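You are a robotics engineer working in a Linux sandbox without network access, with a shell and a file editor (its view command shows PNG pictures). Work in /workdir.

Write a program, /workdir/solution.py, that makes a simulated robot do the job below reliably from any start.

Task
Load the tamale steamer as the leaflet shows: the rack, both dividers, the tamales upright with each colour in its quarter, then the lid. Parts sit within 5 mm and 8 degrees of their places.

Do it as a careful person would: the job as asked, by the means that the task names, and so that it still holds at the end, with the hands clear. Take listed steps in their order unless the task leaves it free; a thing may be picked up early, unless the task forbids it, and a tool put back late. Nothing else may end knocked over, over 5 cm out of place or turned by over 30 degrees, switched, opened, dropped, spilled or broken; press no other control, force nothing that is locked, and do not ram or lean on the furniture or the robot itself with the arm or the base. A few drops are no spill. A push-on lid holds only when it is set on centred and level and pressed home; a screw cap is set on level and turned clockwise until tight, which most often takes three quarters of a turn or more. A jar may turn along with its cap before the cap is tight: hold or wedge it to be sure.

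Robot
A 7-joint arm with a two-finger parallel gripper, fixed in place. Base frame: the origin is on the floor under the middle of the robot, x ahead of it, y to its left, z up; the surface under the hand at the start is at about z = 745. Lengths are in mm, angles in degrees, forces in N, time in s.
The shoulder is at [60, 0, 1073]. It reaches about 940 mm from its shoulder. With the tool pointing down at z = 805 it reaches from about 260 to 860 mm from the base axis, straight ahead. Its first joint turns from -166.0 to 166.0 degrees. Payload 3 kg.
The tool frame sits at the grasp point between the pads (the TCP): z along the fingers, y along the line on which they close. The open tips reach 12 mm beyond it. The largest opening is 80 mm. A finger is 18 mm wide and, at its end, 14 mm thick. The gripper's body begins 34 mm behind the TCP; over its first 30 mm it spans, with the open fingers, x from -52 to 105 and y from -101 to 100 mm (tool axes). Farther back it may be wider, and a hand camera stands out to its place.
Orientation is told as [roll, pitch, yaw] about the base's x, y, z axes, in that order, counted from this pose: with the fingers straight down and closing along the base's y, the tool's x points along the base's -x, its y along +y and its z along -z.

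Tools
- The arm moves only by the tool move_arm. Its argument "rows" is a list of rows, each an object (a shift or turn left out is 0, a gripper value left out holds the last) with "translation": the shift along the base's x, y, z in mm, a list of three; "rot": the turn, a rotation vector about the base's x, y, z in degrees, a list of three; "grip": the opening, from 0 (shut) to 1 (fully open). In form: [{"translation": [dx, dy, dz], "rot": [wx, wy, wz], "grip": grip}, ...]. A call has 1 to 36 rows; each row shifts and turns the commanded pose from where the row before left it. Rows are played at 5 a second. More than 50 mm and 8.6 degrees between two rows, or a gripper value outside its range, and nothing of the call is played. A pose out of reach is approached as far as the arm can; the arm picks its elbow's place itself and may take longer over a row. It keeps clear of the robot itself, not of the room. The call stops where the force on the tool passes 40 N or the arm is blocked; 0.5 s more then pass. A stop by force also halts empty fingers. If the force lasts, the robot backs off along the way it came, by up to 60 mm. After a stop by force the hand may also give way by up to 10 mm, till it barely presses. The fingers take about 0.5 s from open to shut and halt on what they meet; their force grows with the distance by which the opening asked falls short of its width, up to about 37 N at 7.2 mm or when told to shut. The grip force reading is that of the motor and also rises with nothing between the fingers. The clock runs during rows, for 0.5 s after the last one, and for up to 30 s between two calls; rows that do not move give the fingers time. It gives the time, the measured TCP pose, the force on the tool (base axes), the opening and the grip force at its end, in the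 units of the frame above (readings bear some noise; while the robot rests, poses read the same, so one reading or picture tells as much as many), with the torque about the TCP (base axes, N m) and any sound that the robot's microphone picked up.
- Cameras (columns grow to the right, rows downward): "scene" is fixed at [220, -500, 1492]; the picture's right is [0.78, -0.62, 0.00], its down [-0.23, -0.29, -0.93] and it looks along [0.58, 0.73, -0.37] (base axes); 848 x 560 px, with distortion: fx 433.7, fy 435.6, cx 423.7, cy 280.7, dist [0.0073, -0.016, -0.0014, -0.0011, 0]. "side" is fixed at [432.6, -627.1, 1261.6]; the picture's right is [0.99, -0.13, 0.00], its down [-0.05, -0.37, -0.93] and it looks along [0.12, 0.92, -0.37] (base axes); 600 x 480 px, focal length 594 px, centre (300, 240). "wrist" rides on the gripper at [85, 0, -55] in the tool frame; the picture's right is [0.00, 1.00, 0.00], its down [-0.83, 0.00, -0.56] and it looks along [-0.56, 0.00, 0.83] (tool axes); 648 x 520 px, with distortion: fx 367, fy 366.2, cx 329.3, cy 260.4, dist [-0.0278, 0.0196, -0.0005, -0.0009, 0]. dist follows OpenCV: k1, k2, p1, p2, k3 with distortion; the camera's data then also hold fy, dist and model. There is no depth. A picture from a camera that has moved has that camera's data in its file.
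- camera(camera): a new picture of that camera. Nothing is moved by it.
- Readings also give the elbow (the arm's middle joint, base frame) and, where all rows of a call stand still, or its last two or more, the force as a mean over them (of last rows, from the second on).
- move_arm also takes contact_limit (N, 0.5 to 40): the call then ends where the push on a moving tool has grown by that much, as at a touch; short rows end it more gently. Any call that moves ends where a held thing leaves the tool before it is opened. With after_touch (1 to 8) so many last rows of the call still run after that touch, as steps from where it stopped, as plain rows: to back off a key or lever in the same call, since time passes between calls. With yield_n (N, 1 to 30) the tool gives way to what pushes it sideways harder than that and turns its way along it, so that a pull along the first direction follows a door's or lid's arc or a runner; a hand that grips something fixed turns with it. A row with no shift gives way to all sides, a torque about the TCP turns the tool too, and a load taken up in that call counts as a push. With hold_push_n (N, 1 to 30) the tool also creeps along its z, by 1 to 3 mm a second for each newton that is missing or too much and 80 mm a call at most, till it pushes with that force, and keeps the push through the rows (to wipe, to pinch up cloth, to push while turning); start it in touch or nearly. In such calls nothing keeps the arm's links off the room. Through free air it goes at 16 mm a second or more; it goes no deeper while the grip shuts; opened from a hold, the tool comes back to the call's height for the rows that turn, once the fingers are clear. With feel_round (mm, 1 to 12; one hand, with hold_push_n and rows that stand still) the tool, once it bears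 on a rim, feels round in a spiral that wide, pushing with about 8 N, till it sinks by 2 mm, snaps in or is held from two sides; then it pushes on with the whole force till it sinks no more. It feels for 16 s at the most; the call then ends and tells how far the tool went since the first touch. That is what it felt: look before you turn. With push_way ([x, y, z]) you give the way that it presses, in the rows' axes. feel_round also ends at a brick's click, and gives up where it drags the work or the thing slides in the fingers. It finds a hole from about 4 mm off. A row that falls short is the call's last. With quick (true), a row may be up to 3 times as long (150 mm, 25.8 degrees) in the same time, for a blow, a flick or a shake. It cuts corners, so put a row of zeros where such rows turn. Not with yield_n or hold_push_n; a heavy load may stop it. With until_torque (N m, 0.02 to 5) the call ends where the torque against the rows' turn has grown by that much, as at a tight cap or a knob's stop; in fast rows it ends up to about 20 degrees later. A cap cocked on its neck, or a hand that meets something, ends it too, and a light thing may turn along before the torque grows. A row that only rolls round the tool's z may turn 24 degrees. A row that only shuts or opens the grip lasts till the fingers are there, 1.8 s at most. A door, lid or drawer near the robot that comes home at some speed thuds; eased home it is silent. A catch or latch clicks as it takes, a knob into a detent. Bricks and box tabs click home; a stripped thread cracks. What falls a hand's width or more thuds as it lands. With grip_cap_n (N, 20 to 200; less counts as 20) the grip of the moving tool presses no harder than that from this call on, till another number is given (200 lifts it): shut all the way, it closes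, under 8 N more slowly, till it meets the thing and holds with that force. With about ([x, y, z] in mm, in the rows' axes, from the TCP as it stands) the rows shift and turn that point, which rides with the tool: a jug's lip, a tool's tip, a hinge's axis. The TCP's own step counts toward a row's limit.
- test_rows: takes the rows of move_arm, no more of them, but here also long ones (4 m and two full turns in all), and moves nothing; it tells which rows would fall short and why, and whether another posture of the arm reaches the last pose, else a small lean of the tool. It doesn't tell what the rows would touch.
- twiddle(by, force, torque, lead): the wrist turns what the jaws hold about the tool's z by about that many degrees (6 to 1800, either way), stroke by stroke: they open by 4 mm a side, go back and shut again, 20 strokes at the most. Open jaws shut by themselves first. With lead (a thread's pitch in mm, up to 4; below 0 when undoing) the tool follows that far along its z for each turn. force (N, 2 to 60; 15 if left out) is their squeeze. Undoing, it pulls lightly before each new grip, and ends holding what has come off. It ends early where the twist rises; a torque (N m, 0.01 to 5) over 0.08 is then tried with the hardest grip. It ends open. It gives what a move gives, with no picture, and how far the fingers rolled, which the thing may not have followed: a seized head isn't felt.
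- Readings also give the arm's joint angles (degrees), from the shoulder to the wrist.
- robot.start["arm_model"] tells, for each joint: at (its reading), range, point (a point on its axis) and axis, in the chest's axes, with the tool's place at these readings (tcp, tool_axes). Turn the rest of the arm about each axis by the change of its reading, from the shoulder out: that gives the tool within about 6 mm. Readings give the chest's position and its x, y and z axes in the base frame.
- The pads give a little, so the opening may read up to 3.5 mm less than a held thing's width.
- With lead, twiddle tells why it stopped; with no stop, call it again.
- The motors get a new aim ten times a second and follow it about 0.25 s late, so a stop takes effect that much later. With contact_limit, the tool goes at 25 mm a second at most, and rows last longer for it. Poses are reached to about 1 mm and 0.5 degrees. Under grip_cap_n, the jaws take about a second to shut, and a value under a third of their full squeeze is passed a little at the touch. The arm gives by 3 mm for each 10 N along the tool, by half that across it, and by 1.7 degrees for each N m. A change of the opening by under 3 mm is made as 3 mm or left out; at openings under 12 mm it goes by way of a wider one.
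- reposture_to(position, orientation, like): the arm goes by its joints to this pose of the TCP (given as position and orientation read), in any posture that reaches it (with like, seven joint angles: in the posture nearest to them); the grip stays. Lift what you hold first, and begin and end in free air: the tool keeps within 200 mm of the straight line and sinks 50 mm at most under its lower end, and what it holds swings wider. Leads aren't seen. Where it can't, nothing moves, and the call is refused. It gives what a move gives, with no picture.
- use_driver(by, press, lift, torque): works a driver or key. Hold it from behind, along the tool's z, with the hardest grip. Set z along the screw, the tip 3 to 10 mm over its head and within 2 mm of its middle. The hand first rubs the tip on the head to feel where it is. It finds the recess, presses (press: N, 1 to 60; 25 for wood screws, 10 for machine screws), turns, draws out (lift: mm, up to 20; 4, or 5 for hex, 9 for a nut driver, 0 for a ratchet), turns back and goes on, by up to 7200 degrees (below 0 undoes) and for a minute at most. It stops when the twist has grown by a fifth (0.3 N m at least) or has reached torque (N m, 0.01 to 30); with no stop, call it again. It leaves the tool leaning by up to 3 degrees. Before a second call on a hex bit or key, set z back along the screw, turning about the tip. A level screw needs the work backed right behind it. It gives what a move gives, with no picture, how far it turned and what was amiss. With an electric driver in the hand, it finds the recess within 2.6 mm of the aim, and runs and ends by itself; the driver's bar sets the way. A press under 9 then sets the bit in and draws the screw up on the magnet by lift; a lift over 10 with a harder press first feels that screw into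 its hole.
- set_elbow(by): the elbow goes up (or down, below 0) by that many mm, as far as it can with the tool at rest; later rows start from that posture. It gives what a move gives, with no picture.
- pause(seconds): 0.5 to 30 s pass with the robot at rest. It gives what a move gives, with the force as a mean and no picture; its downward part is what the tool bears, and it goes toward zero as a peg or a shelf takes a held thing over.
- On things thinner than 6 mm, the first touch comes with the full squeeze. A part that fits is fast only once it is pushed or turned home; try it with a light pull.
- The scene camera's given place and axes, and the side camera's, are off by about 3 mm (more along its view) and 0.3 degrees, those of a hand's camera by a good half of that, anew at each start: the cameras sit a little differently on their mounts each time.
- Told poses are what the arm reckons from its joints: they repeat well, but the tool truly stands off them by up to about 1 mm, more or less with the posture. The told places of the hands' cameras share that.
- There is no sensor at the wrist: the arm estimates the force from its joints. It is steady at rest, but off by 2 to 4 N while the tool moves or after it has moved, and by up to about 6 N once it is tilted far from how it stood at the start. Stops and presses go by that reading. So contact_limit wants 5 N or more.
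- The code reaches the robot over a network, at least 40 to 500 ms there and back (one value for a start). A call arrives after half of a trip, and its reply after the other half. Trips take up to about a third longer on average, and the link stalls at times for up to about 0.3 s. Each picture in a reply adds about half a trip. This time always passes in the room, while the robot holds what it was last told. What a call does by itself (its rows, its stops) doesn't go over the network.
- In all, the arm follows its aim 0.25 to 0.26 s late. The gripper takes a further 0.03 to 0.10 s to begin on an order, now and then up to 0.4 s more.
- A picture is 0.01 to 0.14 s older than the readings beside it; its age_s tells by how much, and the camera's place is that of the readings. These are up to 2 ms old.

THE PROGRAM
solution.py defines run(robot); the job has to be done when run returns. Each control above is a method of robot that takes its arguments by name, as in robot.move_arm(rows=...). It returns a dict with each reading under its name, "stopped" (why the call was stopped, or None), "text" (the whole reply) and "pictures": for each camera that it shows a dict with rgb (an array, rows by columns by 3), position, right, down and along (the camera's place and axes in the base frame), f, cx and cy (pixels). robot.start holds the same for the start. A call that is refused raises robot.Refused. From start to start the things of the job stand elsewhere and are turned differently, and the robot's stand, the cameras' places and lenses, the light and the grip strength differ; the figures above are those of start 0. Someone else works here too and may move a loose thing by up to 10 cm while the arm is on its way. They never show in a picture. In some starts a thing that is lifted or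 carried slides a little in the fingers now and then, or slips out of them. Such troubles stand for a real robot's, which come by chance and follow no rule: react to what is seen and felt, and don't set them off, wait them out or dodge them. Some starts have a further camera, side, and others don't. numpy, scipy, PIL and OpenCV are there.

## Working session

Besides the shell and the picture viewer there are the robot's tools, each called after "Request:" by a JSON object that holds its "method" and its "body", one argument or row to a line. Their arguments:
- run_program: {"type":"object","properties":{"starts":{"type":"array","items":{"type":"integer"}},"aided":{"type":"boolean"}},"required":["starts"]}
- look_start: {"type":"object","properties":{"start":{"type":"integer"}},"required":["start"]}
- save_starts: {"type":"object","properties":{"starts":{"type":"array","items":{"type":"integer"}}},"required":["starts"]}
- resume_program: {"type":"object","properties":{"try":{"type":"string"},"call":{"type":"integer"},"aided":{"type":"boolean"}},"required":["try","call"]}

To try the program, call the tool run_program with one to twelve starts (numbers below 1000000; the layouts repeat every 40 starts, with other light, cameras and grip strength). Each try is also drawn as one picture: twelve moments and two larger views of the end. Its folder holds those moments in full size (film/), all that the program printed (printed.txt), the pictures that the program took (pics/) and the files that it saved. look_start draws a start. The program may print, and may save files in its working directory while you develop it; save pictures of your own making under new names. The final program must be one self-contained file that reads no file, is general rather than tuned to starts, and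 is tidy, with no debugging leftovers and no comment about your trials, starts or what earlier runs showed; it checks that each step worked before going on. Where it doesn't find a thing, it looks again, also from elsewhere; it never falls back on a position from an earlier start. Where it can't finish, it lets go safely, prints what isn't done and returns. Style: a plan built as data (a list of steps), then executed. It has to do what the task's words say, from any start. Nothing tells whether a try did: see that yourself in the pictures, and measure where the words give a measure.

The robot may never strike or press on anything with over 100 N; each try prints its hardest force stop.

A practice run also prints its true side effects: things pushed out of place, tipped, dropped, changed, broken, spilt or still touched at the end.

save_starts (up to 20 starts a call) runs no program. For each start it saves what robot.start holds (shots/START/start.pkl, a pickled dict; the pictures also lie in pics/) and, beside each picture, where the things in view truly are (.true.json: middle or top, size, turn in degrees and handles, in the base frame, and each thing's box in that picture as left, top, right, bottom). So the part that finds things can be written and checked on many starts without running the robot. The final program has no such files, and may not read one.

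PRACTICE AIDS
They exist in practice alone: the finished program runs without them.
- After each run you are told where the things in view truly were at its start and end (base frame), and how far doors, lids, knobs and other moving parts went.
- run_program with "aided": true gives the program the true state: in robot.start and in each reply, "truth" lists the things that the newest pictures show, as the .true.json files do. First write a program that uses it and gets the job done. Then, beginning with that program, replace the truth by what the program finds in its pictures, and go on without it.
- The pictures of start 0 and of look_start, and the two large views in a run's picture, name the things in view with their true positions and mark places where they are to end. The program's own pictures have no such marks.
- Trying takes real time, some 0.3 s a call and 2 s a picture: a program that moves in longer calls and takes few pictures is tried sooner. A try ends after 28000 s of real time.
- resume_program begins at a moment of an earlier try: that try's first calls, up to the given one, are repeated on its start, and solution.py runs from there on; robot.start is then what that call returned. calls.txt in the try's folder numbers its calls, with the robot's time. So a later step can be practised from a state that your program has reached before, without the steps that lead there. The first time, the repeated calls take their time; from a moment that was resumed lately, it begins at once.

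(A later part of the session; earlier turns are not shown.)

```bash
cd /workdir/dev; wc -l src/*; cat src/60_job*
```

```text
    7 src/05_header.py
  106 src/10_geometry.py
  225 src/20_vision.py
  102 src/30_parts.py
  278 src/35_find.py
  155 src/40_hand.py
  234 src/45_things.py
  133 src/50_arm.py
  659 src/60_job.py
 1899 total
# ---------------------------------------------------------------- the job

HOVER = 75.0  # the last look is taken from this far above a grip
HEADROOM = 22.0  # between the pot's rim and whatever crosses the table
EASY = 20.0  # a grip that costs less needs no better one
TRIES = 6


class Job:
    def __init__(self, robot):
        self.robot, self.arm = robot, Arm(robot)
        self.links = self.arm.links
        self.board = self.pot = self.leaflet = None
        self.rack, self.lid = Rack("rack", Pose(POT_FLOOR * UP)), Lid("lid", Pose((POT_HEIGHT - 7.5) * UP))
        self.dividers = {"lower": Divider("lower divider", (-335, 75, 0), (0, 16, 32)),
                         "upper": Divider("upper divider", (-335, 125, 0), (20, 32))}
        self.tamales = [Tamale(colour) for colour in COLOURS for _ in range(2)]
        self.parts = [self.rack, *self.dividers.values(), *self.tamales, self.lid]
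        self.surveys = 0

    # ------------------------------------------------------------ room to move

    def leaflet_solids(self):
        if not self.leaflet:
            return []
        page = self.leaflet @ Pose(R=swing(UP, unit(np.array([0, LEAFLET_DEPTH, LEAFLET_HEIGHT]))))
        return [Solid(page, (-LEAFLET_HALF, 0, -100), (LEAFLET_HALF, 200, np.hypot(LEAFLET_DEPTH, LEAFLET_HEIGHT)))]

    def standing_solids(self):
        """All that stands on the board and the table: pegs, leaflet, pot and loose parts."""
        solids = self.leaflet_solids() + [Solid(self.board @ divider.holder, (x - 6, -10, 0), (x + 6, 10, 22))
                                          for divider in self.dividers.values() for x in (-52, 52)]
        if self.pot:
            solids += [drum(self.pot, POT_OUTSIDE, POT_HEIGHT + 2), Solid(self.pot, (-34, -126, 0), (34, 126, 117))]
        for part in self.parts:
            if part.pose and part is not self.arm.held:
                solids += part.solids()
        return solids

    def obstacles(self):
        """All that the hand and its load must keep clear of outside the pot."""
        return self.standing_solids() + [Solid(self.board, (-900, -300, -200), (900, 700, -BOARD_THICK)),
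                                         Solid(self.board, (-BOARD_HALF[0], -BOARD_HALF[1], -50), (*BOARD_HALF, 0))]

    def pot_obstacles(self):
        """All that the hand and its load must keep clear of when they work in the pot."""
        solids = self.leaflet_solids() + [drum(self.pot, POT_INSIDE - 1, POT_HEIGHT, hollow=True)]
        return solids + [solid for tamale in self.tamales if tamale.loaded for solid in tamale.solids()]

    def crowding(self, tool, gap, solids, load=np.zeros((0, 3)), least=2.5):
        """A cost that grows as the hand comes near things and is infinite where it would touch them."""
        clear = self.links.clearances(tool, gap, solids, load)
        return np.inf if clear.min() < least else (np.maximum(14 - clear, 0) ** 2).sum() / 15

    def effort(self, tool):
        """The cost of a pose that the tool must also be able to rise from."""
        return (max(self.links.strain(tool), self.links.strain(tool.shifted(30 * UP)))
                + np.linalg.norm(self.arm.pose.change_to(tool)[3:]) / 200)

    def route(self, goal):
        """Up, across above everything, and down to the goal."""
        start, load, solids = self.arm.pose, self.arm.load, self.obstacles()
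        underside = np.r_[PALM, finger_skin(self.arm.gap), load]
        samples = self.links.way(start, goal, 90, 24) + [start]
        height = BOARD_TOP + POT_HEIGHT + HEADROOM + max(-(underside @ pose.R[2]).min() for pose in samples)
        for extra in range(0, 151, 25):
            first, last = (self.links.in_reach(pose.shifted(max(0, height + extra - pose.p[2]) * UP)) for pose in (start, goal))
            if all(self.links.clearances(pose, self.arm.gap, solids, load).min() > 12 for pose in self.links.way(first, last, 45, 16)):
                break
        stride = 32 if self.arm.held else 45
        return self.links.way(start, first, 24) + self.links.way(first, last, stride) + self.links.way(last, goal, 18)

    def travel(self, goal):
        self.arm.follow(self.route(goal))

    def best(self, options):
        """The cheapest (cost, tool pose, ...) option that the robot says it can reach, or None."""
        for option in sorted((o for o in options if np.isfinite(o[0])), key=lambda o: o[0])[:6]:
            if self.arm.reaches(self.route(option[1])):
                return option
        return None

    # ------------------------------------------------------------ looking

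    def look(self):
        """A picture by the hand camera, with empty fingers opened out of the way."""
        if not self.arm.held and self.arm.gap < FULL_OPENING - 5:
            self.arm.grip(FULL_OPENING)
        return self.arm.view()

    def look_at(self, target, distance, pitch=87.0, yaw=None, choice=(0, 180, 45, -45, 135, 90, -90)):
        """A picture of a place, from the nearest viewpoint that is free and in reach."""
        yaw = heading(target - self.links.shoulder) if yaw is None else yaw
        solids, options = self.obstacles(), []
        for (rank, extra), flatter, farther in itertools.product(enumerate(choice), (0, 12, 24, 36), (0, 50)):
            tool = self.arm.viewpoint(target, yaw + extra, pitch - flatter, distance + farther)
            cost = self.links.strain(tool) + rank + flatter / 2 + farther / 5
            options.append((cost + self.crowding(tool, FULL_OPENING, solids, self.arm.load, 15), tool))
        option = self.best(options)
        if not option:
            raise Setback("there is no free viewpoint")
        self.travel(option[1])
        return self.look()

    def in_pot(self, pose):
        return bool(apart(pose.p, self.pot.p) < POT_INSIDE)

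    def note_tamales(self, view, inside=False):
        """Updates the places of the tamales that a picture shows, outside the pot or inside it."""
        for colour in COLOURS:
            tamales = [t for t in self.tamales if t.colour == colour and t is not self.arm.held
                       and (not t.pose or t.loaded == inside)]
            if not tamales:
                continue
            seen = find_caps(view, colour, self.pot) if inside else find_tamales(view, colour, self.board, self.pot)
            while tamales and seen:
                distance, tamale, pose = min(((apart(middle_of(t.pose), middle_of(p)) if t.pose else 25, t, p)
                                              for t in tamales for p in seen), key=lambda pair: pair[0])
                if distance > 140:
                    break
                tamale.pose, tamale.loaded = pose, inside
                tamales.remove(tamale)
                seen.remove(pose)

    def note_all(self, views):
        """Looks in the pictures for all that is not yet known."""
        self.pot = self.pot or find_pot(views, self.board, (380, 190))
        self.leaflet = self.leaflet or find_leaflet(views, self.board)
        for part in (self.rack, self.lid):
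            part.pose = part.pose or part.find(views, self.board, (520, 240))
        for divider in self.dividers.values():
            divider.pose = divider.pose or find_divider(views, self.board @ divider.holder, (18, 18))
        for view in views if self.pot else []:
            self.note_tamales(view)

    def locate_board(self):
        """Finds the board in the first pictures, or else in pictures from above, and takes its colour."""
        pictures = self.robot.start["pictures"]
        views = [View(pictures["scene"]), View(pictures["wrist"], [self.arm.pose(c) for c in finger_outlines(self.arm.gap)])]
        self.board = find_board(views)
        for azimuth in (0, 45, -45):
            if not self.board:
                self.arm.move(self.arm.viewpoint(550 * direction(azimuth) + TABLE_TOP * UP, azimuth, 75, 470))
                views.append(self.look())
                self.board = find_board(views)
        if not self.board:
            raise Setback("the board is not in sight")
        for part in self.parts:
            part.board = self.board
        self.arm.cast = colour_cast(self.look_at(self.board.p, 460, yaw=self.board.yaw + 90))
        LOG.say("cast", 100 * np.array(self.arm.cast))  #DEV

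    def survey(self, wanted=None):
        """Looks over the table, from more places as long as the pot or a wanted part is missing."""
        rounds = [[(-280, 10), (0, 10), (280, 10)], [(150, 130), (-150, 130), (-150, -130), (150, -130)],
                  [(420, -100), (420, 150), (0, 220), (-420, 150), (-420, -100)]]
        if self.board.inverse(self.arm.pose.p)[0] > 0:
            rounds[0].reverse()
        distance, yaw = ((460, 90), (400, 115), (430, 65))[self.surveys % 3]
        self.surveys += 1
        for places in rounds:
            self.note_all([self.look_at(self.board((u, v, 0)), distance, yaw=self.board.yaw + yaw) for u, v in places])
            LOG.world(self)  #DEV
            if self.pot and all(part.pose for part in wanted or self.parts):
                return
        if not self.pot:
            raise Setback("the pot is not in sight")

    def relocate(self, part):
        """Finds a part again that is not where it was: near that place, in the pot, or anywhere."""
        places = [part.pose] if part.pose else []
        places += [self.pot @ part.seat] if part.seat and part.insertions else []
        part.pose, part.loaded = None, False
        for near in places:
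            view = self.look_at(near.p, 370)
            if isinstance(part, Tamale):
                self.note_tamales(view, self.in_pot(near))
            else:
                part.pose = part.find_again(view, near, self.pot)
            if part.pose:
                break
        else:
            self.survey([part])
        LOG.say("relocated", part.name, LOG.cmp(part.name, part.pose))  #DEV
        if not part.pose:
            raise Setback(f"the {part.name} is not in sight")
        part.loaded = self.in_pot(part.pose)

    def calibrate(self):
        """Measures how the hand camera sits, from three sides of the rack."""
        if not self.rack.pose:
            self.relocate(self.rack)
        views, racks = [], []
        for distance, pitch, extra in ((330, 87, 0), (250, 56, -50), (250, 56, 130)):
            deck = self.rack.pose(RACK_DECK * UP)
            view = self.look_at(deck, distance, pitch, heading(deck - self.links.shoulder) + extra, (0, 25, -25, 50))
            pose = self.rack.refit(view, self.rack.pose)
            if not pose:
                self.relocate(self.rack)
                raise Setback("the rack was not where it had been")
            self.rack.pose = pose
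            views.append(view)
            racks.append(pose)
        mount, misfit = calibrate(views, racks)
        LOG.say("mount", mount.p, turn_of(mount.R), misfit)  #DEV
        if misfit > 1.5:
            raise Setback("the views of the rack disagree")
        self.arm.mount = mount

    def shift_pot(self, pose):
        """Takes a new pose for the pot, and for all that is in it."""
        for part in self.parts:
            if part.loaded:
                part.pose = pose @ self.pot.inverse @ part.pose
        self.pot = pose

    def measure_pot(self):
        """Takes the pot's place and turn from straight above, unless its rim is covered; returns the picture."""
        if any(part.pose and apart(part.pose.p, self.pot.p) < 150 and part.pose.p[2] > self.pot.p[2] + DECK
               for part in (self.rack, self.lid)):
            return self.look_at(self.pot(POT_HEIGHT * UP), 260)
        for distance, reach in ((240, 12), (240, 120), (330, 200), (240, 12)):
            view = self.look_at(self.pot(POT_HEIGHT * UP), distance)
            pose = find_pot([view], self.pot, (reach, reach))
            if pose:
                moved = apart(pose.p, self.pot.p)
                pose = squared_up(view, centred_on_rim(view, pose))
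                LOG.pot(self, view, pose)  #DEV
                self.shift_pot(pose)
                if moved < 20:
                    return view
        raise Setback("the pot is not in sight")

    def check_pot(self, view):
        """Checks the pot's place by what shows of its rim beside the held part, or of its load through the lid."""
        if self.arm.held is self.lid:
            if np.mean([agreement(cap_shape(t.colour), [view], t.pose, t.colour) for t in self.tamales]) > 0.2:
                return
        pose = fit(rim_shape, [view], self.pot, (2, 2, 0, 0, 0, 0), (2, 0.7))
        LOG.pot(self, view, pose)  #DEV
        if agreement(rim_shape, [view], pose, share=0.05) < 0.3 or apart(pose.p, self.pot.p) > 4.5:
            raise Setback("the pot is not where it was")

    def inspect(self, part):
        """Looks whether a part that is in the pot sits in its place."""
        view = self.measure_pot()
        self.note_tamales(view, inside=True)
        pose = part.refit(view, part.pose)
        LOG.part("check", part, view, pose)  #DEV
        if not pose:
            raise Setback(f"the {part.name} was not in its place")
        part.pose, sits = pose, part.sits(self.pot.inverse @ pose)
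        part.misses += not sits
        return sits

    # ------------------------------------------------------------ taking and setting down

    def grip_options(self, part, grips):
        solids, least = (self.pot_obstacles(), -1) if part.loaded else (self.obstacles(), 2.5)
        options = []
        for grip in grips:
            tool = grip.on(part.pose)
            cost = grip.cost + self.effort(tool)
            if np.isfinite(cost):
                cost += self.crowding(tool, grip.opening(part), solids, least=least)
            if np.isfinite(cost):
                hover = self.backed_off(part.outlook(tool))
                cost += (self.links.strain(hover) + self.crowding(hover, FULL_OPENING, solids)) / 4
            options.append((cost, tool, grip))
        return options

    def choose_grip(self, part, blind):
        """The best grip, shunning the tool poses from which the part did not show.

        The less usual grips are weighed only if none of the usual ones is easy."""
        options = []
        for grips in part.grips():
            options += [(cost + 5 * sum(tool.resembles(other, 250, 50) for other in blind), tool, grip)
                        for cost, tool, grip in self.grip_options(part, grips)]
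            option = self.best(options)
            if option and option[0] < EASY:
                break
        if not option:
            raise Setback(f"the {part.name} cannot be reached")
        LOG.say("grip", part.name, option[2].use, turn_of(option[2].give.R), option[0], option[2].tool.p, LOG.post(self.links.posture(option[1])))  #DEV
        return option[2]
< truncated lines 297-372 >
...lf):
        """Places on the board with the most room round them."""
        spots = self.board(lattice(range(-375, 376, 25), range(-100, 101, 25), [0]))
        room = np.min([solid.distance(spots + 15 * UP) for solid in self.standing_solids()], axis=0)
        cost = -np.minimum(room, 110) + 0.15 * abs(apart(spots, self.links.shoulder) - 570) + 0.03 * apart(spots, self.arm.pose.p)
        chosen = []
        for index in np.argsort(cost):
            if room[index] > 35 and len(chosen) < 8 and all(apart(spots[index], other) > 60 for other in chosen):
                chosen.append(spots[index])
        return chosen

    def set_aside(self, tamale, use):
        """Stands the held tamale on a free spot, or lays it there so that it can be stood up next."""
        arm, solids, options = self.arm, self.obstacles(), []
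        now = arm.pose @ arm.in_hand
        for (rank, spot), yaw in itertools.product(enumerate(self.free_spots()), range(0, 360, 20)):
            if use == "lay":
                pose, cost = lying(spot + TAMALE_RADIUS * UP, yaw), rank / 2
                cost += min(self.effort(pose @ g.tool) + self.crowding(pose @ g.tool, tamale.opening, solids)
                            for g in next(tamale.grips(pose)))
                pose.R = about_z(yaw - heading(now.axis)) @ swing(now.axis, unit(now.axis * (1, 1, 0))) @ now.R
            else:
                pose, cost = Pose(spot, about_z(yaw)), rank / 2
            tool = pose @ arm.in_hand.inverse
            cost += self.effort(tool)
            if np.isfinite(cost):
                cost += self.crowding(tool.shifted(4 * UP), tamale.opening, solids, arm.load)
            options.append((cost, tool, pose))
        option = self.best(options)
        if not option:
            raise Setback("there is no free spot to set the tamale on")
        _, tool, pose = option
        self.travel(tool.shifted(60 * UP))
        with contextlib.suppress(Setback):  # from its foot, a tamale shows too little to be measured
            self.check_hold(arm.view())
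        tool = pose @ arm.in_hand.inverse
        arm.move(tool.shifted(20 * UP), 10)
        arm.lower(tool, beyond=8, slack=8)
        self.let_go(Pose(pose.p, swing(UP, pose.axis)))

    def fetch(self, part):
        """Gets a part into the hand in a grip that can load it."""
        for _ in range(4):
            use = "load" if self.arm.held is part else self.take(part)
            if use == "load":
                return
            self.set_aside(part, use)
        raise Setback(f"the {part.name} could not be taken upright")

    # ------------------------------------------------------------ loading

    def choose_turn(self, seat, turns):
        """The held part's seat, given the one of these turns that suits the arm best."""
        solids, options = self.pot_obstacles(), []
        for turned in (seat @ Pose(R=about_z(angle)) for angle in turns):
            tool = self.pot @ turned @ self.arm.in_hand.inverse
            cost = self.effort(tool)
            if np.isfinite(cost):
                cost += self.crowding(tool, self.arm.held.opening, solids, least=-3)
            options.append((cost, tool, turned))
        option = self.best(options)
        if not option:
            raise Setback(f"the {self.arm.held.name} cannot be brought to its place")
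        return option[2]

    def hover_over(self, seat):
        """Carries the held part to just above the rim, checks it and the pot, and returns the picture."""
        arm = self.arm
        tool = self.pot @ seat @ arm.in_hand.inverse
        self.travel(tool.shifted((self.pot.p[2] + POT_HEIGHT + HEADROOM - tool(arm.load)[:, 2].min()) * UP))
        view = arm.view()
        self.check_hold(view)
        self.check_pot(arm.view(hide_load=True) if arm.held is self.rack else view)
        arm.held.insertions += 1
        return view

    def line_up(self, tool):
        """Moves level to straight above a tool pose."""
        self.arm.move(Pose(np.r_[tool.p[:2], self.arm.pose.p[2]], tool.R), 10)

    def insert_rack(self, rack):
        """The hand is wider than the pot, so it lets the rack down as far as it can without touching the rim."""
        seat = self.choose_turn(rack.seat.shifted(24 * UP), range(0, 360, 90))
        self.hover_over(seat)
        tool = self.pot @ seat @ self.arm.in_hand.inverse
        tool.p[2] += self.pot.p[2] + POT_HEIGHT + 2.5 - tool(PALM)[:, 2].min()
        self.line_up(tool)
        self.arm.lower(tool, slack=4)
        self.let_go(self.pot @ Pose(rack.seat.p, seat.R))

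    def insert_divider(self, divider):
        """Enters the pot in its middle and the slot where the rack stands, then centres and turns the rack.

        The end far from the grip gets more room, as a touch on the rim there would swivel the divider
        unfelt. Further tries feel for the slot a little to either side."""
        arm, seat = self.arm, self.choose_turn(divider.seat, (0, 180))
        self.rack.pose = self.rack.refit(self.hover_over(seat), self.rack.pose) or self.rack.pose
        ideal = self.pot @ seat
        askew = wrap(self.rack.pose.yaw - ideal.yaw, 90)
        slot = Pose(np.r_[self.rack.pose.p[:2], ideal.p[2]], about_z(askew - np.clip(askew, -1.5, 1.5)) @ ideal.R)
        slot = slot @ Pose((0, (-1.5, 0, 1.5)[divider.insertions % 3], 0))
        lengthwise = ideal.inverse(slot.p)[0]
        entry = slot @ Pose((0.06 * arm.in_hand.inverse.p[0] - lengthwise, 0, 0))
        crossing = any(other.loaded for other in self.dividers.values())
        centred = ideal if crossing else ideal @ Pose((lengthwise, 0, 0))
        self.line_up(entry @ arm.in_hand.inverse)
        for pose, height in ((entry, POT_HEIGHT - DECK - 5), (slot, DIVIDER_HEIGHT - 3), (slot, 30)):
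            arm.lower(pose.shifted(height * UP) @ arm.in_hand.inverse)
        arm.lower(centred @ arm.in_hand.inverse, beyond=7, slack=18)
        self.let_go(centred)

    def tamale_seat(self, tamale, spins):
        """The turn and the slight lean that give the fingers most room, and the tool's pose for it.

        The finger tips stay above the dividers, so the tamale slides down the last few mm."""
        arm, solids, options = self.arm, self.pot_obstacles(), []
        leans = [np.zeros(3)] + [size * direction(way) for size in (1.3, 2.6) for way in range(0, 360, 45)]
        walls = [solid for divider in self.dividers.values() for solid in divider.solids()]
        fingers = finger_skin(tamale.tight_opening)
        for spin, lean in itertools.product(spins, leans):
            seat = Pose(tamale.seat.p, turn(lean) @ about_z(spin))
            tool = self.pot @ seat @ arm.in_hand.inverse
            tool.p[2] += max(-2, self.pot.p[2] + DECK + DIVIDER_HEIGHT + 1.7 - tool(fingers)[:, 2].min())
            hand, load = tool(fingers), tool(arm.load)
            room = min([s.distance(hand).min() for s in solids] + [s.distance(load).min() + 1 for s in solids + walls])
            options.append((3 * (0.6 * np.linalg.norm(lean) - min(room, 4.0)), tool, seat, room))
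        options.sort(key=lambda option: option[0])
        option = self.best([(cost + self.effort(tool), tool, seat, room) for cost, tool, seat, room in options[:300]])
        if not option:
            raise Setback("the tamale cannot be brought to its place")
        LOG.say("seat", option[2].yaw, option[2].tilt, "room", option[3], LOG.post(self.links.posture(option[1])))  #DEV
        return option[2], option[1]

    def insert_tamale(self, tamale):
        seat, _ = self.tamale_seat(tamale, range(0, 360, 6))
        self.hover_over(seat)
        for _ in range(3):
            seat, tool = self.tamale_seat(tamale, seat.yaw + np.arange(-9, 10, 3))
            self.line_up(tool)
            if not self.arm.narrowing:
                break
            self.check_hold(self.arm.view())
        self.arm.lower(tool, slack=9)
        self.let_go(self.pot @ tamale.seat)

    def insert_lid(self, lid):
        seat = self.choose_turn(lid.seat, range(0, 360, 30))
        self.hover_over(seat)
        tool = self.pot @ seat @ self.arm.in_hand.inverse
        self.line_up(tool)
        self.arm.lower(tool, beyond=7, slack=12)
        self.let_go(self.pot @ seat)

    def load(self, part, insert):
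        """Brings a part to its seat unless it is there already, and checks that it sits.

        After a try that was broken off, both the part and the pot are looked for afresh."""
        if part.underway:
            if part is not self.arm.held:
                self.relocate(part)
            self.measure_pot()
        part.underway = True
        if not (part.loaded and self.inspect(part)):
            self.fetch(part)
            insert(part)
            if not self.inspect(part):
                raise Setback(f"the {part.name} does not sit in its place")
        part.underway = False

    def load_rack(self):
        self.load(self.rack, self.insert_rack)

    def load_divider(self, which, yaw):
        self.dividers[which].seat = Pose(DECK * UP, about_z(yaw))
        self.load(self.dividers[which], self.insert_divider)

    def centre_rack(self):
        """Checks that the rack stands in the pot's middle; if not, drags it there by the upper divider."""
        arm, divider = self.arm, self.dividers["upper"]
        for margin in (2.2, 2.8, 3.4, 4.5):
            view = self.measure_pot()
            rack = self.rack.refit(view, self.rack.pose)
            LOG.part("check", self.rack, view, rack)  #DEV
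            if not rack:
                raise Setback("the rack is not seen under the dividers")
            self.rack.pose, divider.pose = rack, divider.refit(view, divider.pose) or divider.pose
            shift = (self.pot.p - rack(RACK_DECK * UP)) * (1, 1, 0)
            if np.linalg.norm(shift) < margin:
                return
            tool = divider.pose @ arm.in_hand.inverse
            arm.grip(divider.opening)
            self.travel(tool.shifted(45 * UP))
            arm.lower(tool)
            arm.grip(0)
            arm.creep(arm.pose.shifted(shift + unit(shift)))
            arm.grip(divider.opening)
            arm.move(self.links.in_reach(arm.pose.shifted(45 * UP)), 8)
            divider.pose = divider.pose.shifted(shift)
        raise Setback("the rack does not stand in the pot's middle")

    def load_tamale(self, colour, place):
        kind = [tamale for tamale in self.tamales if tamale.colour == colour]
        chosen = [tamale for tamale in kind if tamale.seat and apart(tamale.seat.p, (*place, 0)) < 1]
        tamale = min(chosen or [tamale for tamale in kind if not tamale.seat],
                     key=lambda t: t.pose.tilt + apart(t.pose.p, self.links.shoulder) / 100 if t.pose else np.inf)
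        tamale.seat = Pose((*place, DECK))
        self.load(tamale, self.insert_tamale)

    def check_tamales(self):
        """Checks each tamale once more, and loads any that had to wait for room to be taken."""
        for tamale in self.tamales:
            self.load(tamale, self.insert_tamale)

    def load_lid(self):
        self.load(self.lid, self.insert_lid)

    # ------------------------------------------------------------ setbacks

    def note_fall(self, part, pose):
        """Expects a part that has left the fingers straight under where it was."""
        part.loaded = self.in_pot(pose) and bool(part.seat)
        height = self.pot.p[2] + part.seat.p[2] if part.loaded else ground(self.board, pose.p)
        part.pose = Pose(np.r_[pose.p[:2], height], about_z(pose.yaw) if pose.tilt < 45 else pose.R)
        if pose.tilt >= 45:
            part.pose = lying(np.r_[middle_of(pose)[:2], height + TAMALE_RADIUS], heading(pose.axis))

    def regain(self, trouble, tries_left):
        """Lifts the hand clear and empties it. A divider is kept for a second try, as its holder is narrow."""
        for _ in range(3):
            if isinstance(trouble, Lost):
                self.note_fall(trouble.part, trouble.pose)
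            try:
                self.arm.move(self.links.in_reach(self.arm.pose.shifted(40 * UP)), 10)
                if self.arm.held and not (isinstance(self.arm.held, Divider) and tries_left % 2):
                    self.put_back()
                return
            except Setback as further:
                LOG.say("FURTHER", further)  #DEV
                trouble = further

    def give_up(self):
        """Lowers a part that could not be put back till it touches, and lets it go."""
        arm = self.arm
        if arm.held:
            with contextlib.suppress(Setback):
                arm.creep(arm.pose.shifted((TABLE_TOP - arm.pose(arm.load)[:, 2].min()) * UP))
                self.let_go(arm.pose @ arm.in_hand)

    def attempt(self, title, action, *arguments):
        """Does a step of the plan, trying again after setbacks; tells whether it got done."""
        LOG.say("==", title)  #DEV
        for left in reversed(range(TRIES)):
            try:
                self.arm.straighten()
                action(self, *arguments)
                return True
            except Setback as trouble:
                print(f"{title}: {trouble}")
                LOG.say("SETBACK", trouble)  #DEV
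                self.regain(trouble, left)
        return False


# ---------------------------------------------------------------- the plan
# The leaflet's steps. Places and turns are in the pot's frame: y runs to the far handle, x to the right.

PLAN = [
    ("find the board", Job.locate_board),
    ("find the parts", Job.survey),
    ("measure the hand camera", Job.calibrate),
    ("measure the pot", Job.measure_pot),
    ("put the rack in", Job.load_rack),
    ("put the lower divider in", Job.load_divider, "lower", 0),
    ("put the upper divider in", Job.load_divider, "upper", 90),
    ("centre the rack and the dividers", Job.centre_rack),
    ("stand the first green tamale in", Job.load_tamale, "green", (55, 24)),
    ("stand the second green tamale in", Job.load_tamale, "green", (24, 55)),
    ("stand the first red tamale in", Job.load_tamale, "red", (-24, 55)),
    ("stand the second red tamale in", Job.load_tamale, "red", (-55, 24)),
    ("stand the first pink tamale in", Job.load_tamale, "pink", (-55, -24)),
    ("stand the second pink tamale in", Job.load_tamale, "pink", (-24, -55)),
    ("stand the first yellow tamale in", Job.load_tamale, "yellow", (24, -55)),
    ("stand the second yellow tamale in", Job.load_tamale, "yellow", (55, -24)),
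    ("check all the tamales", Job.check_tamales),
    ("put the lid on", Job.load_lid),
]


def run(robot):
    """Works through the plan. A tamale that cannot be loaded in its turn waits for the check of all of them."""
    job = Job(robot)
    LOG.job = job  #DEV
    for index, step in enumerate(PLAN):
        if not job.attempt(*step) and step[1] is not Job.load_tamale:
            job.give_up()
            print("Not done: " + "; ".join(title for title, *_ in PLAN[index:]))
            return
    print("The steamer is loaded.")
```

```bash
cd /workdir/dev; grep -v '^\[[0-9]*\]   mv\|world' ../runs/036_start31/log.txt | cut -c1-200 | grep -n -i 'SETBACK\|FURTHER\|== \|reloc\|repost' | head -60; grep -i 'repost' ../runs/03[456]*/log.txt | cut -c1-200
```

```text
1:[0] == find the board
3:[3] == find the parts
4:[12] == measure the hand camera
6:[21] == measure the pot
8:[25] == put the rack in
15:[46] == put the lower divider in
22:[69] == put the upper divider in
29:[92] == centre the rack and the dividers
32:[95] == stand the first green tamale in
41:[116] == stand the second green tamale in
50:[137] == stand the first red tamale in
59:[158] == stand the second red tamale in
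68:[179] == stand the first pink tamale in
77:[200] == stand the second pink tamale in
86:[221] == stand the first yellow tamale in
95:[242] SETBACK the yellow tamale does not sit in its place
96:[286] relocated yellow tamale NONE
97:[286] SETBACK the yellow tamale is not in sight
98:[290] relocated yellow tamale [438.2 277.1 832.5] yaw 0.0 tilt 0.0 | true [-1.8 -0.9  0.5] dyaw -43.0 tilt 0
110:[317] == stand the second yellow tamale in
122:[358] SETBACK the yellow tamale does not sit in its place
124:[363] relocated yellow tamale [490.5 277.3 832.5] yaw 0.0 tilt 0.0 | true [ 1.5 -0.7  0.5] dyaw 4.0 tilt 0
136:[390] == check all the tamales
154:[415] == put the lid on
```

```bash
cd /workdir/dev; sed -n 295,375p src/60_job.py; cat src/50_arm.py
```

```text
        """Hovers over a part till it is seen where it is expected; returns the grip to take."""
        blind = []
        for _ in range(4):
            if not part.pose:
                self.relocate(part)
            grip, expected = self.choose_grip(part, blind), part.pose
            self.travel(self.backed_off(part.outlook(grip.on(expected))))
            view = self.look()
            pose = part.refit(view, expected)
            LOG.part("hover", part, view, pose)  #DEV
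            if not pose:
                blind.append(self.arm.pose)
                self.relocate(part)
                continue
            self.note_tamales(view)
            part.pose = pose
            if apart(pose.p, expected.p) < 15 and np.isfinite(self.grip_options(part, [grip])[0][0]):
                return grip
        raise Setback(f"the {part.name} was not found in its place")

    def take(self, part):
        """Picks a part up; returns what the grip is good for."""
        arm, grip = self.arm, self.approach(part)
        tool = grip.on(part.pose)
        outward = unit(UP - tool.R[2, 1] * tool.R[:, 1])
        arm.grip(grip.opening(part))
        self.line_up(tool.shifted(35 * outward))
        arm.move(tool.shifted(35 * outward), 20)
        arm.lower(tool)
        arm.grip(0)
        if not part.widths[0] < arm.gap < part.widths[1]:
            arm.grip(grip.opening(part))
            raise Setback(f"the fingers missed the {part.name}")
        arm.held, arm.held_gap, arm.in_hand = part, arm.gap, grip.tool.inverse
        part.pose, part.loaded = tool @ arm.in_hand, False
        arm.move(arm.pose.shifted(30 * outward), 8)
        return grip.use

    def check_hold(self, view):
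        """Measures how the held part sits in the fingers."""
        arm = self.arm
        pose = arm.held.refit_held(view, arm.pose @ arm.in_hand, arm.pose, arm.narrowing)
        LOG.part("held", arm.held, view, pose, arm)  #DEV
        if not pose:
            raise Setback(f"the {arm.held.name} is not seen in the fingers")
        arm.in_hand, arm.held_gap = arm.pose.inverse @ pose, arm.gap

    def let_go(self, pose):
        """Leaves the held part at a pose and lifts the hand off it."""
        arm, part = self.arm, self.arm.held
        part.pose, part.loaded, arm.held = pose, self.in_pot(pose), None
        arm.grip(max(part.opening, arm.gap + 4))
        arm.move(self.links.in_reach(arm.pose.shifted(45 * UP)), 8)

    def put_back(self):
        """Returns the held part to where it was taken from, feeling sideways for the gap if that is a holder."""
        arm, pose = self.arm, self.arm.held.pose
        goal = pose @ arm.in_hand.inverse
        self.travel(self.links.in_reach(goal.shifted(45 * UP)))
        for aside in (0, 1.5, -1.5, 3, -3, 0):
            tool = goal @ Pose((0, aside, 0))
            arm.move(self.links.in_reach(tool.shifted(45 * UP)), 10)
            arm.creep(tool.shifted(-4 * UP))
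            if arm.pose.p[2] < goal.p[2] + 12:
                break
        self.let_go(pose)

    def free_spots(self):
        """Places on the board with the most room round them."""
        spots = self.board(lattice(range(-375, 376, 25), range(-100, 101, 25), [0]))
        room = np.min([solid.distance(spots + 15 * UP) for solid in self.standing_solids()], axis=0)
        cost = -np.minimum(room, 110) + 0.15 * abs(apart(spots, self.links.shoulder) - 570) + 0.03 * apart(spots, self.arm.pose.p)
        chosen = []
        for index in np.argsort(cost):
            if room[index] > 35 and len(chosen) < 8 and all(apart(spots[index], other) > 60 for other in chosen):
                chosen.append(spots[index])
        return chosen

    def set_aside(self, tamale, use):
        """Stands the held tamale on a free spot, or lays it there so that it can be stood up next."""
        arm, solids, options = self.arm, self.obstacles(), []
# ---------------------------------------------------------------- moving the arm

TOUCH = 7.0  # N
CLEAR_HEIGHT = TABLE_TOP + LEAFLET_HEIGHT + 90


class Setback(Exception):
    """Something went wrong that a fresh look and another try may cure."""


class Lost(Setback):
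    """The held part has left the fingers, about at this pose."""

    def __init__(self, part, pose):
        super().__init__(f"the {part.name} slipped out of the fingers")
        self.part, self.pose = part, pose


def rows_through(poses):
    return [{"translation": (b.p - a.p).tolist(), "rot": turn_of(b.R @ a.R.T).tolist()} for a, b in zip(poses, poses[1:])]


class Arm:
    def __init__(self, robot):
        self.robot = robot
        self.links = Links(np.add(robot.start["chest position"], robot.start["arm_model"]["point"][1]))
        self.held, self.in_hand, self.held_gap = None, None, 0.0
        self.read(robot.start)
        self.camera = self.pose.inverse @ View(robot.start["pictures"]["wrist"]).told
        self.mount, self.cast = Pose(), (0, 0)

    def read(self, reply):
        self.pose = Pose(reply["position"], Rotation.from_euler("xyz", reply["orientation"], degrees=True).as_matrix() @ DOWN)
        self.aim, self.gap, self.joints = self.pose, reply["finger_gap"], reply["joint angles"]
        if self.held and self.gap < 0.45 * self.held_gap:
            part, self.held = self.held, None
            raise Lost(part, self.pose @ self.in_hand)

    @property
    def load(self):
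        """Points on the held part, in the tool frame."""
        return self.in_hand(self.held.skin) if self.held else np.zeros((0, 3))

    @property
    def narrowing(self):
        """How far the fingers have closed in on the held part since it was last measured."""
        return self.held_gap - self.gap if self.held_gap > self.gap + 0.25 else 0.0

    def play(self, poses, **options):
        """Moves through the poses; returns why it stopped early, or None."""
        rows = rows_through([self.aim] + poses)
        for first in range(0, len(rows), 36):
            try:
                reply = self.robot.move_arm(rows=rows[first:first + 36], **options)
            except self.robot.Refused as refusal:
                raise Setback(f"the arm refused a move ({refusal})")
            LOG.move(self, reply, poses[-1], options)  #DEV
            self.read(reply)
            if reply["stopped"]:
                return reply["stopped"]
        if poses and np.linalg.norm(poses[-1].p - self.pose.p) < 3:
            self.aim = self.pose.nudged(self.pose.change_to(poses[-1]) / 2)
        return None

    def follow(self, poses):
        """Moves through free air."""
        stopped = self.play(poses)
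        if stopped or (poses and not self.pose.resembles(poses[-1], 8, 5)):
            self.links.dead_ends.append(self.pose)
            raise Setback(f"the arm did not get where it should ({stopped or 'out of reach'})")

    def move(self, goal, stride=30.0):
        self.follow(self.links.way(self.pose, goal, stride))

    def creep(self, goal):
        """Goes slowly to the goal and stops at a touch; tells whether it touched."""
        change = self.pose.change_to(goal)
        count = int(np.linalg.norm(change) / 5) + 1
        return bool(self.play([self.pose.nudged(change * (i + 1) / count) for i in range(count)], contact_limit=TOUCH))

    def lower(self, goal, beyond=0.0, slack=2.0):
        """Lowers the tool to the goal, or till it touches from `slack` above to `beyond` under it."""
        touched = np.inf
        for _ in range(4):
            if not self.creep(goal.shifted(-beyond * UP)) or self.pose.p[2] < goal.p[2] + slack:
                return
            again, touched = abs(self.pose.p[2] - touched) < 4, self.pose.p[2]
            self.move(self.pose.shifted(8 * UP))
            if again:
                break
        raise Setback(f"something is in the way, {touched - goal.p[2]:.0f} mm above the goal")

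    def grip(self, opening):
        still = {"translation": [0, 0, 0], "rot": [0, 0, 0], "grip": float(np.clip(opening / FULL_OPENING, 0, 1))}
        reply = self.robot.move_arm(rows=[still] * 2)
        LOG.move(self, reply, self.pose, {"grip": opening})  #DEV
        self.read(reply)

    def straighten(self):
        """Undoes the elbow's drift to the side, which would in the end bring the first joint to its stop.

        An upper arm that has rolled right over is turned back by going, from high up, to the first posture."""
        first, roll = self.robot.start, abs(self.joints[2])
        with contextlib.suppress(self.robot.Refused):
            if 20 < roll < 90:
                self.read(self.robot.set_elbow(by=200))
                LOG.say("elbow", self.joints)  #DEV
            elif roll >= 90 and not self.held:
                self.move(self.links.in_reach(self.pose.shifted(max(0, CLEAR_HEIGHT - self.pose.p[2]) * UP)))
                self.read(self.robot.reposture_to(
                    position=first["position"], orientation=first["orientation"], like=first["joint angles"]))
                LOG.say("reposture", self.joints)  #DEV

    def reaches(self, poses):
        """Asks the robot whether it can go through these poses."""
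        sparse = [self.pose] + poses[::-1][::max(4, len(poses) // 30 + 1)][::-1]
        try:
            return "fall short" not in self.robot.test_rows(rows=rows_through(sparse))["text"]
        except self.robot.Refused:
            return False

    def view(self, hide_load=False):
        picture = self.robot.camera(camera="wrist")["pictures"]["wrist"]
        hidden = finger_outlines(self.gap) + ([self.load] if hide_load and self.held else [])
        return View(picture, [self.pose(corners) for corners in hidden], self.mount, self.cast)

    def viewpoint(self, target, yaw, pitch, distance):
        """The tool pose from which the hand camera looks down at a target at this pitch."""
        upright = np.degrees(np.arcsin(self.camera.axis[2]))
        axes = about_z(yaw) @ turn([0, pitch - upright, 0]) @ DOWN
        return Pose(target - axes @ (distance * self.camera.axis + self.camera.p), axes)
```

```bash
cd /workdir/dev; grep -v 'world' ../runs/036_start8/log.txt | cut -c1-210 | sed -n '/put the lower divider/,$p' | head -70
```

```text
[46] == put the lower divider in
[47] grip lower divider load [0. 0. 0.] 1.59 [ 0.  0. 81.] D508 bend34 roll0 tw66
[48]   mv [262.2 505.  918.9] err [ 0.7 -0.1 -0.1] 0.36 F [-0.9  2.6 -0.6] gap 79.80 q [ 64  12   4 128  -1  41 -66] D460 bend41 roll0 tw66   
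[49] hover lower divider [276.6 553.7 799. ] yaw -44.9 tilt 0.0 | true [-2.4 -1.3  0. ] dyaw 0.1 tilt 0 moved [ 0.6 -0.8  0. ]
[50]   mv [262.  504.8 919.1] err [-0.2 -0.2  0.2] 0.54 F [-0.9  0.  -1.7] gap 22.40 q [ 64  12   4 128  -1  40 -65] D458 bend40 roll0 tw66 {'grip': np.float64(22.0)}  
[51]   mv [276.2 553.8 919.1] err [-0.4  0.1  0. ] 0.42 F [ 1.1  0.1 -2.4] gap 22.40 q [ 64  19   5 117  -3  44 -64] D510 bend44 roll0 tw66   
[52]   mv [276.1 554.2 869.6] err [-0.5  0.5 -0.4] 0.12 F [ 0.5 -0.8 -0.5] gap 22.40 q [ 64  24   5 118  -3  38 -64] D507 bend38 roll0 tw66   
[53]   mv [276.8 553.9 835.4] err [0.2 0.2 0.4] 0.12 F [-0.7  0.5 -0.5] gap 22.40 q [ 64  28   5 117  -4  35 -64] D508 bend35 roll0 tw66 {'contact_limit': 7.0}  
[54]   mv [277.  554.1 835.5] err [0.2 0.2 0.1] 0.36 F [ 0.   1.7 -0.6] gap 1.90 q [ 64  28   5 117  -4  34 -64] D508 bend34 roll0 tw67 {'grip': 0}  
[55]   mv [277.5 554.  865.7] err [ 0.5 -0.1  0.2] 0.22 F [-1.7 -0.2 -4. ] gap 1.90 q [ 63  25   6 118  -4  38 -64] D508 bend38 roll0 tw67   
[57]   mv [276.9 553.6 930.9] err [-184.   289.5  -61.1] 0.22 F [-2.6 -0.7 -2.8] gap 0.00 q [ 62  18   7 117  -3  46 -65] D511 bend46 roll0 tw67  STOP stopped in row 5: the held thing left the tool; the command
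[57] SETBACK the lower divider slipped out of the fingers
[58]   mv [276.9 553.5 971. ] err [ 0.  -0.1  0.1] 0.10 F [-1.9  0.7 -3.8] gap 0.00 q [ 61  14   8 115  -2  51 -65] D518 bend51 roll0 tw67   
[60]   mv [ 285.8  578.4 1031.1] err [ 0.  -0.1 -0.5] 0.19 F [-0.7 -0.5 -1.6] gap 0.00 q [ 69  38   0  66   0 107   0] D678 bend73 roll0 tw-0   
[61]   mv [ 285.6  578.4 1031. ] err [-0.2  0.  -0.1] 0.00 F [-1.  -1.  -0.5] gap 80.00 q [ 69  38   0  66   0 107   0] D677 bend73 roll0 tw-0 {'grip': 80.0}  
[62] relocated lower divider [259.1 557.1 799. ] yaw -43.1 tilt 0.0 | true [15.1 39.1 33. ] dyaw 1.9 tilt 105
[64]   mv [ 488.5  282.7 1037.4] err [ 0.2 -0.2  0.6] 0.10 F [-1.4 -1.5 -1.5] gap 80.00 q [ 48  16 -16 100   3  95  -3] D577 bend85 roll0 tw0   
[65] pot [460.7 264.2 821.5] yaw -44.8 tilt 0.0 | true [-2.3 -0.8  0.5] dyaw 0.2 tilt 0 moved [-0.3  0.1  0. ] q 0.40
[66] grip lower divider load [0. 0. 0.] 1.60 [ 0.  0. 81.] D505 bend34 roll0 tw67
[67]   mv [246.7 507.8 919.6] err [0.1 0.6 0.6] 0.19 F [-2.3 -1.3  0.3] gap 80.00 q [ 66  11   3 129  -1  40 -67] D457 bend40 roll0 tw67   
[68] hover lower divider NONE 
[70]   mv [ 266.8  581.9 1031.6] err [-0.4 -0.4 -0. ] 0.19 F [ 1.1 -0.1 -2.4] gap 80.00 q [ 72  38  -2  67   1 106  -1] D675 bend73 roll0 tw-0   
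[71] relocated lower divider [255.5 558.3 799. ] yaw -43.3 tilt 0.0 | true [11.5 40.3 33. ] dyaw 1.7 tilt 105
[72] grip lower divider load [0. 0. 0.] 6.43 [ 0.  0. 81.] D505 bend34 roll0 tw66
[73]   mv [241.9 508.4 918.6] err [-0.9 -0.  -0.4] 0.21 F [-2.2  0.  -0.3] gap 80.00 q [ 63  11   7 129  -2  40 -65] D455 bend40 roll0 tw67   
[74] hover lower divider NONE 
[76]   mv [ 263.1  582.9 1032.1] err [-0.3 -0.6  0.5] 0.31 F [-1.9 -0.3 -1.7] gap 80.00 q [ 72  37  -2  68   1 106  -1] D674 bend74 roll0 tw0   
[77] relocated lower divider [253.8 560.  799. ] yaw -43.4 tilt 0.0 | true [ 9.8 42.  33. ] dyaw 1.6 tilt 105
[78] grip lower divider load [0. 0. 0.] 10.83 [ 0.   0.  81.3] D493 bend28 roll17 tw-91
[79]   mv [219.  531.2 925.2] err [0.2 0.1 0.2] 0.23 F [0.9 0.9 0.6] gap 80.00 q [ 82  11 -11 129  26  36  95] D451 bend34 roll15 tw-98   
[80] hover lower divider [254.3 548.9 798.9] yaw -44.8 tilt 4.0 | true [10.3 30.9 32.9] dyaw 0.2 tilt 105 moved [ 2.7 -8.8  0. ]
[81]   mv [218.9 531.2 925.3] err [-0.1  0.   0.1] 0.10 F [0.9 0.8 0.8] gap 22.60 q [ 82  11 -11 129  26  36  95] D452 bend34 roll15 tw-98 {'grip': np.float64(22.0)}  
[82]   mv [251.2 544.6 925.7] err [ 0.4 -0.8  0.4] 0.27 F [-3.3 -0.4 -1.1] gap 22.60 q [ 81  14 -12 127  26  33  93] D463 bend31 roll14 tw-97   
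[83]   mv [250.7 545.7 870.4] err [-0.1  0.3  0.3] 0.20 F [-0.6  0.3  1.7] gap 22.60 q [ 81  21 -11 126  33  28  87] D463 bend25 roll17 tw-93   
[84]   mv [252.4 547.9 835. ] err [-0.1  0.8 -0.1] 0.27 F [ 0.8 -0.7  0.5] gap 22.60 q [ 79  26  -8 125  36  24  84] D470 bend22 roll19 tw-91 {'contact_limit': 7.0}  
[85]   mv [252.3 547.9 835. ] err [-0.1  0.   0. ] 0.00 F [ 0.9 -0.8  0.3] gap 0.00 q [ 79  26  -8 125  36  24  84] D470 bend22 roll19 tw-91 {'grip': 0}  
[86]   mv [252.3 547.9 835. ] err [0. 0. 0.] 0.00 F [ 1.  -0.7  0.4] gap 22.00 q [ 79  26  -8 125  36  24  84] D470 bend22 roll19 tw-91 {'grip': np.float64(22.0)}  
[86] SETBACK the fingers missed the lower divider
[87]   mv [252.2 547.7 874.9] err [-0.1 -0.2 -0.1] 0.00 F [ 0.6  0.  -0.9] gap 22.00 q [ 81  20 -11 126  32  28  88] D465 bend26 roll16 tw-94   
[89]   mv [ 264.8  575.7 1032. ] err [ 0.2 -0.7  0.4] 0.41 F [-0.4 -1.8 -0.7] gap 22.00 q [ 72  36  -2  70   1 106   0] D669 bend74 roll0 tw-0   
[90]   mv [ 264.8  575.7 1032.1] err [0.  0.  0.1] 0.00 F [-0.4 -1.6 -0.8] gap 80.00 q [ 72  36  -2  70   1 106   0] D669 bend74 roll0 tw-0 {'grip': 80.0}  
[91] relocated lower divider [259.6 558.7 798.9] yaw -44.6 tilt 4.0 | true [15.6 40.7 32.9] dyaw 0.4 tilt 105
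[93]   mv [ 488.3  283.4 1037.1] err [0.3 0.4 0.3] 0.35 F [-1.  -0.7 -0.3] gap 80.00 q [ 50  17 -19 100   4  96  -4] D578 bend84 roll0 tw0   
[94] pot [461.  264.2 821.5] yaw -44.8 tilt 0.0 | true [-2.  -0.8  0.5] dyaw 0.2 tilt 0 moved [ 0.3 -0.   0. ] q 0.40
[95] grip lower divider load [0. 0. 0.] 1.60 [ 0.  0. 81.] D492 bend29 roll2 tw62
[96]   mv [239.8 503.6 916. ] err [-0.3  0.5  0.4] 0.18 F [ 0.6  0.4 -1.8] gap 80.00 q [ 70  10   0 133  -3  34 -62] D436 bend34 roll2 tw63   
[97] hover lower divider NONE 
[99]   mv [ 269.7  586.1 1031.1] err [-0.2 -0.  -0.5] 0.32 F [-2.7 -1.2 -1.4] gap 80.00 q [ 73  38  -4  66   2 107  -1] D678 bend73 roll0 tw0   
[100] relocated lower divider [258.  560.6 798.9] yaw -45.2 tilt 4.0 | true [14.  42.6 32.9] dyaw -0.2 tilt 105
[101] grip lower divider load [0. 0. 0.] 6.43 [ 0.  0. 81.] D493 bend29 roll2 tw61
[102]   mv [237.8 504.9 915.5] err [-0.1 -0.3 -0.1] 0.27 F [-0.5 -0.5 -1.3] gap 80.00 q [ 69  10   2 133  -4  34 -61] D437 bend34 roll2 tw62   
[103] hover lower divider [263.5 565.  798.9] yaw -44.7 tilt 2.7 | true [19.5 47.  32.9] dyaw 0.3 tilt 105 moved [4.7 3.7 0. ]
[104]   mv [237.9 505.  915.3] err [ 0.1  0.1 -0.2] 0.10 F [-0.4 -0.6 -1.1] gap 21.90 q [ 69  10   2 133  -4  34 -61] D437 bend34 roll2 tw62 {'grip': np.float64(22.0)}  
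[105]   mv [260.9 562.8 915.4] err [-0.2  0.2  0.1] 0.30 F [ 0.8  1.3 -1.6] gap 21.90 q [ 68  19   2 118  -3  40 -62] D503 bend40 roll1 tw63   
[106]   mv [261.4 562.6 870. ] err [0.3 0.  0.1] 0.30 F [-1.3  1.8 -0.2] gap 21.90 q [ 70  24   1 119  -3  35 -62] D501 bend35 roll1 tw63   
[107]   mv [262.3 563.4 834.7] err [ 0.  -0.4 -0.2] 0.26 F [-2.1 -0.9 -1.2] gap 21.90 q [ 69  28   1 119  -3  31 -63] D502 bend31 roll1 tw63 {'contact_limit': 7.0}  
[108]   mv [262.3 563.4 834.8] err [0.  0.  0.1] 0.00 F [-2.1 -0.8 -1.2] gap 0.00 q [ 69  28   1 119  -3  31 -63] D502 bend31 roll1 tw63 {'grip': 0}  
[109]   mv [262.3 563.4 834.8] err [0. 0. 0.] 0.00 F [-2.  -0.9 -0.9] gap 22.00 q [ 69  28   1 119  -3  31 -63] D502 bend31 roll1 tw63 {'grip': np.float64(22.0)}  
[109] SETBACK the fingers missed the lower divider
[110]   mv [262.1 563.7 875.1] err [-0.2  0.3  0.3] 0.00 F [-2.7 -1.8 -0.6] gap 22.00 q [ 69  23   2 119  -3  35 -63] D501 bend35 roll1 tw64   
[112]   mv [ 273.3  592.  1031.6] err [ 0.2  0.3 -0. ] 0.30 F [-0.7  0.4 -1.9] gap 22.00 q [ 74  41  -6  62   3 108  -2] D685 bend72 roll0 tw0   
[113]   mv [ 273.4  592.  1031.4] err [ 0.1  0.  -0.2] 0.00 F [-1.4  0.1 -1.2] gap 79.80 q [ 74  41  -6  62   3 108  -2] D685 bend72 roll0 tw0 {'grip': 80.0}  
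[114] relocated lower divider [258.9 561.7 798.9] yaw -46.0 tilt 2.7 | true [14.9 43.7 32.9] dyaw -1.0 tilt 105
[116]   mv [ 488.6  282.7 1036.2] err [ 0.2 -0.3 -0.6] 0.50 F [-2.3 -0.1 -3.6] gap 79.80 q [ 54  17 -23 100   5  95  -4] D577 bend85 roll0 tw-0   
[117] pot [461.2 264.3 821.5] yaw -44.9 tilt 0.0 | true [-1.8 -0.7  0.5] dyaw 0.1 tilt 0 moved [0.1 0.1 0. ] q 0.39
[118] grip lower divider load [0. 0. 0.] 1.59 [ 0.  0. 81.] D499 bend31 roll2 tw61
[119]   mv [239.7 508.5 917.4] err [-0.2  0.1  0.7] 0.29 F [-0.5 -0.3 -2.2] gap 79.80 q [ 73  10  -3 131  -1  36 -62] D445 bend36 roll1 tw62   
[120] hover lower divider NONE 
[122]   mv [ 267.6  589.3 1031.8] err [-0.8  0.9  0.2] 0.28 F [-0.4  0.2 -1.4] gap 79.80 q [ 76  40  -9  64   5 108  -3] D682 bend72 roll0 tw0   
[123] relocated lower divider [257.5 561.5 798.9] yaw -45.6 tilt 2.7 | true [13.5 43.5 32.9] dyaw -0.6 tilt 105
```

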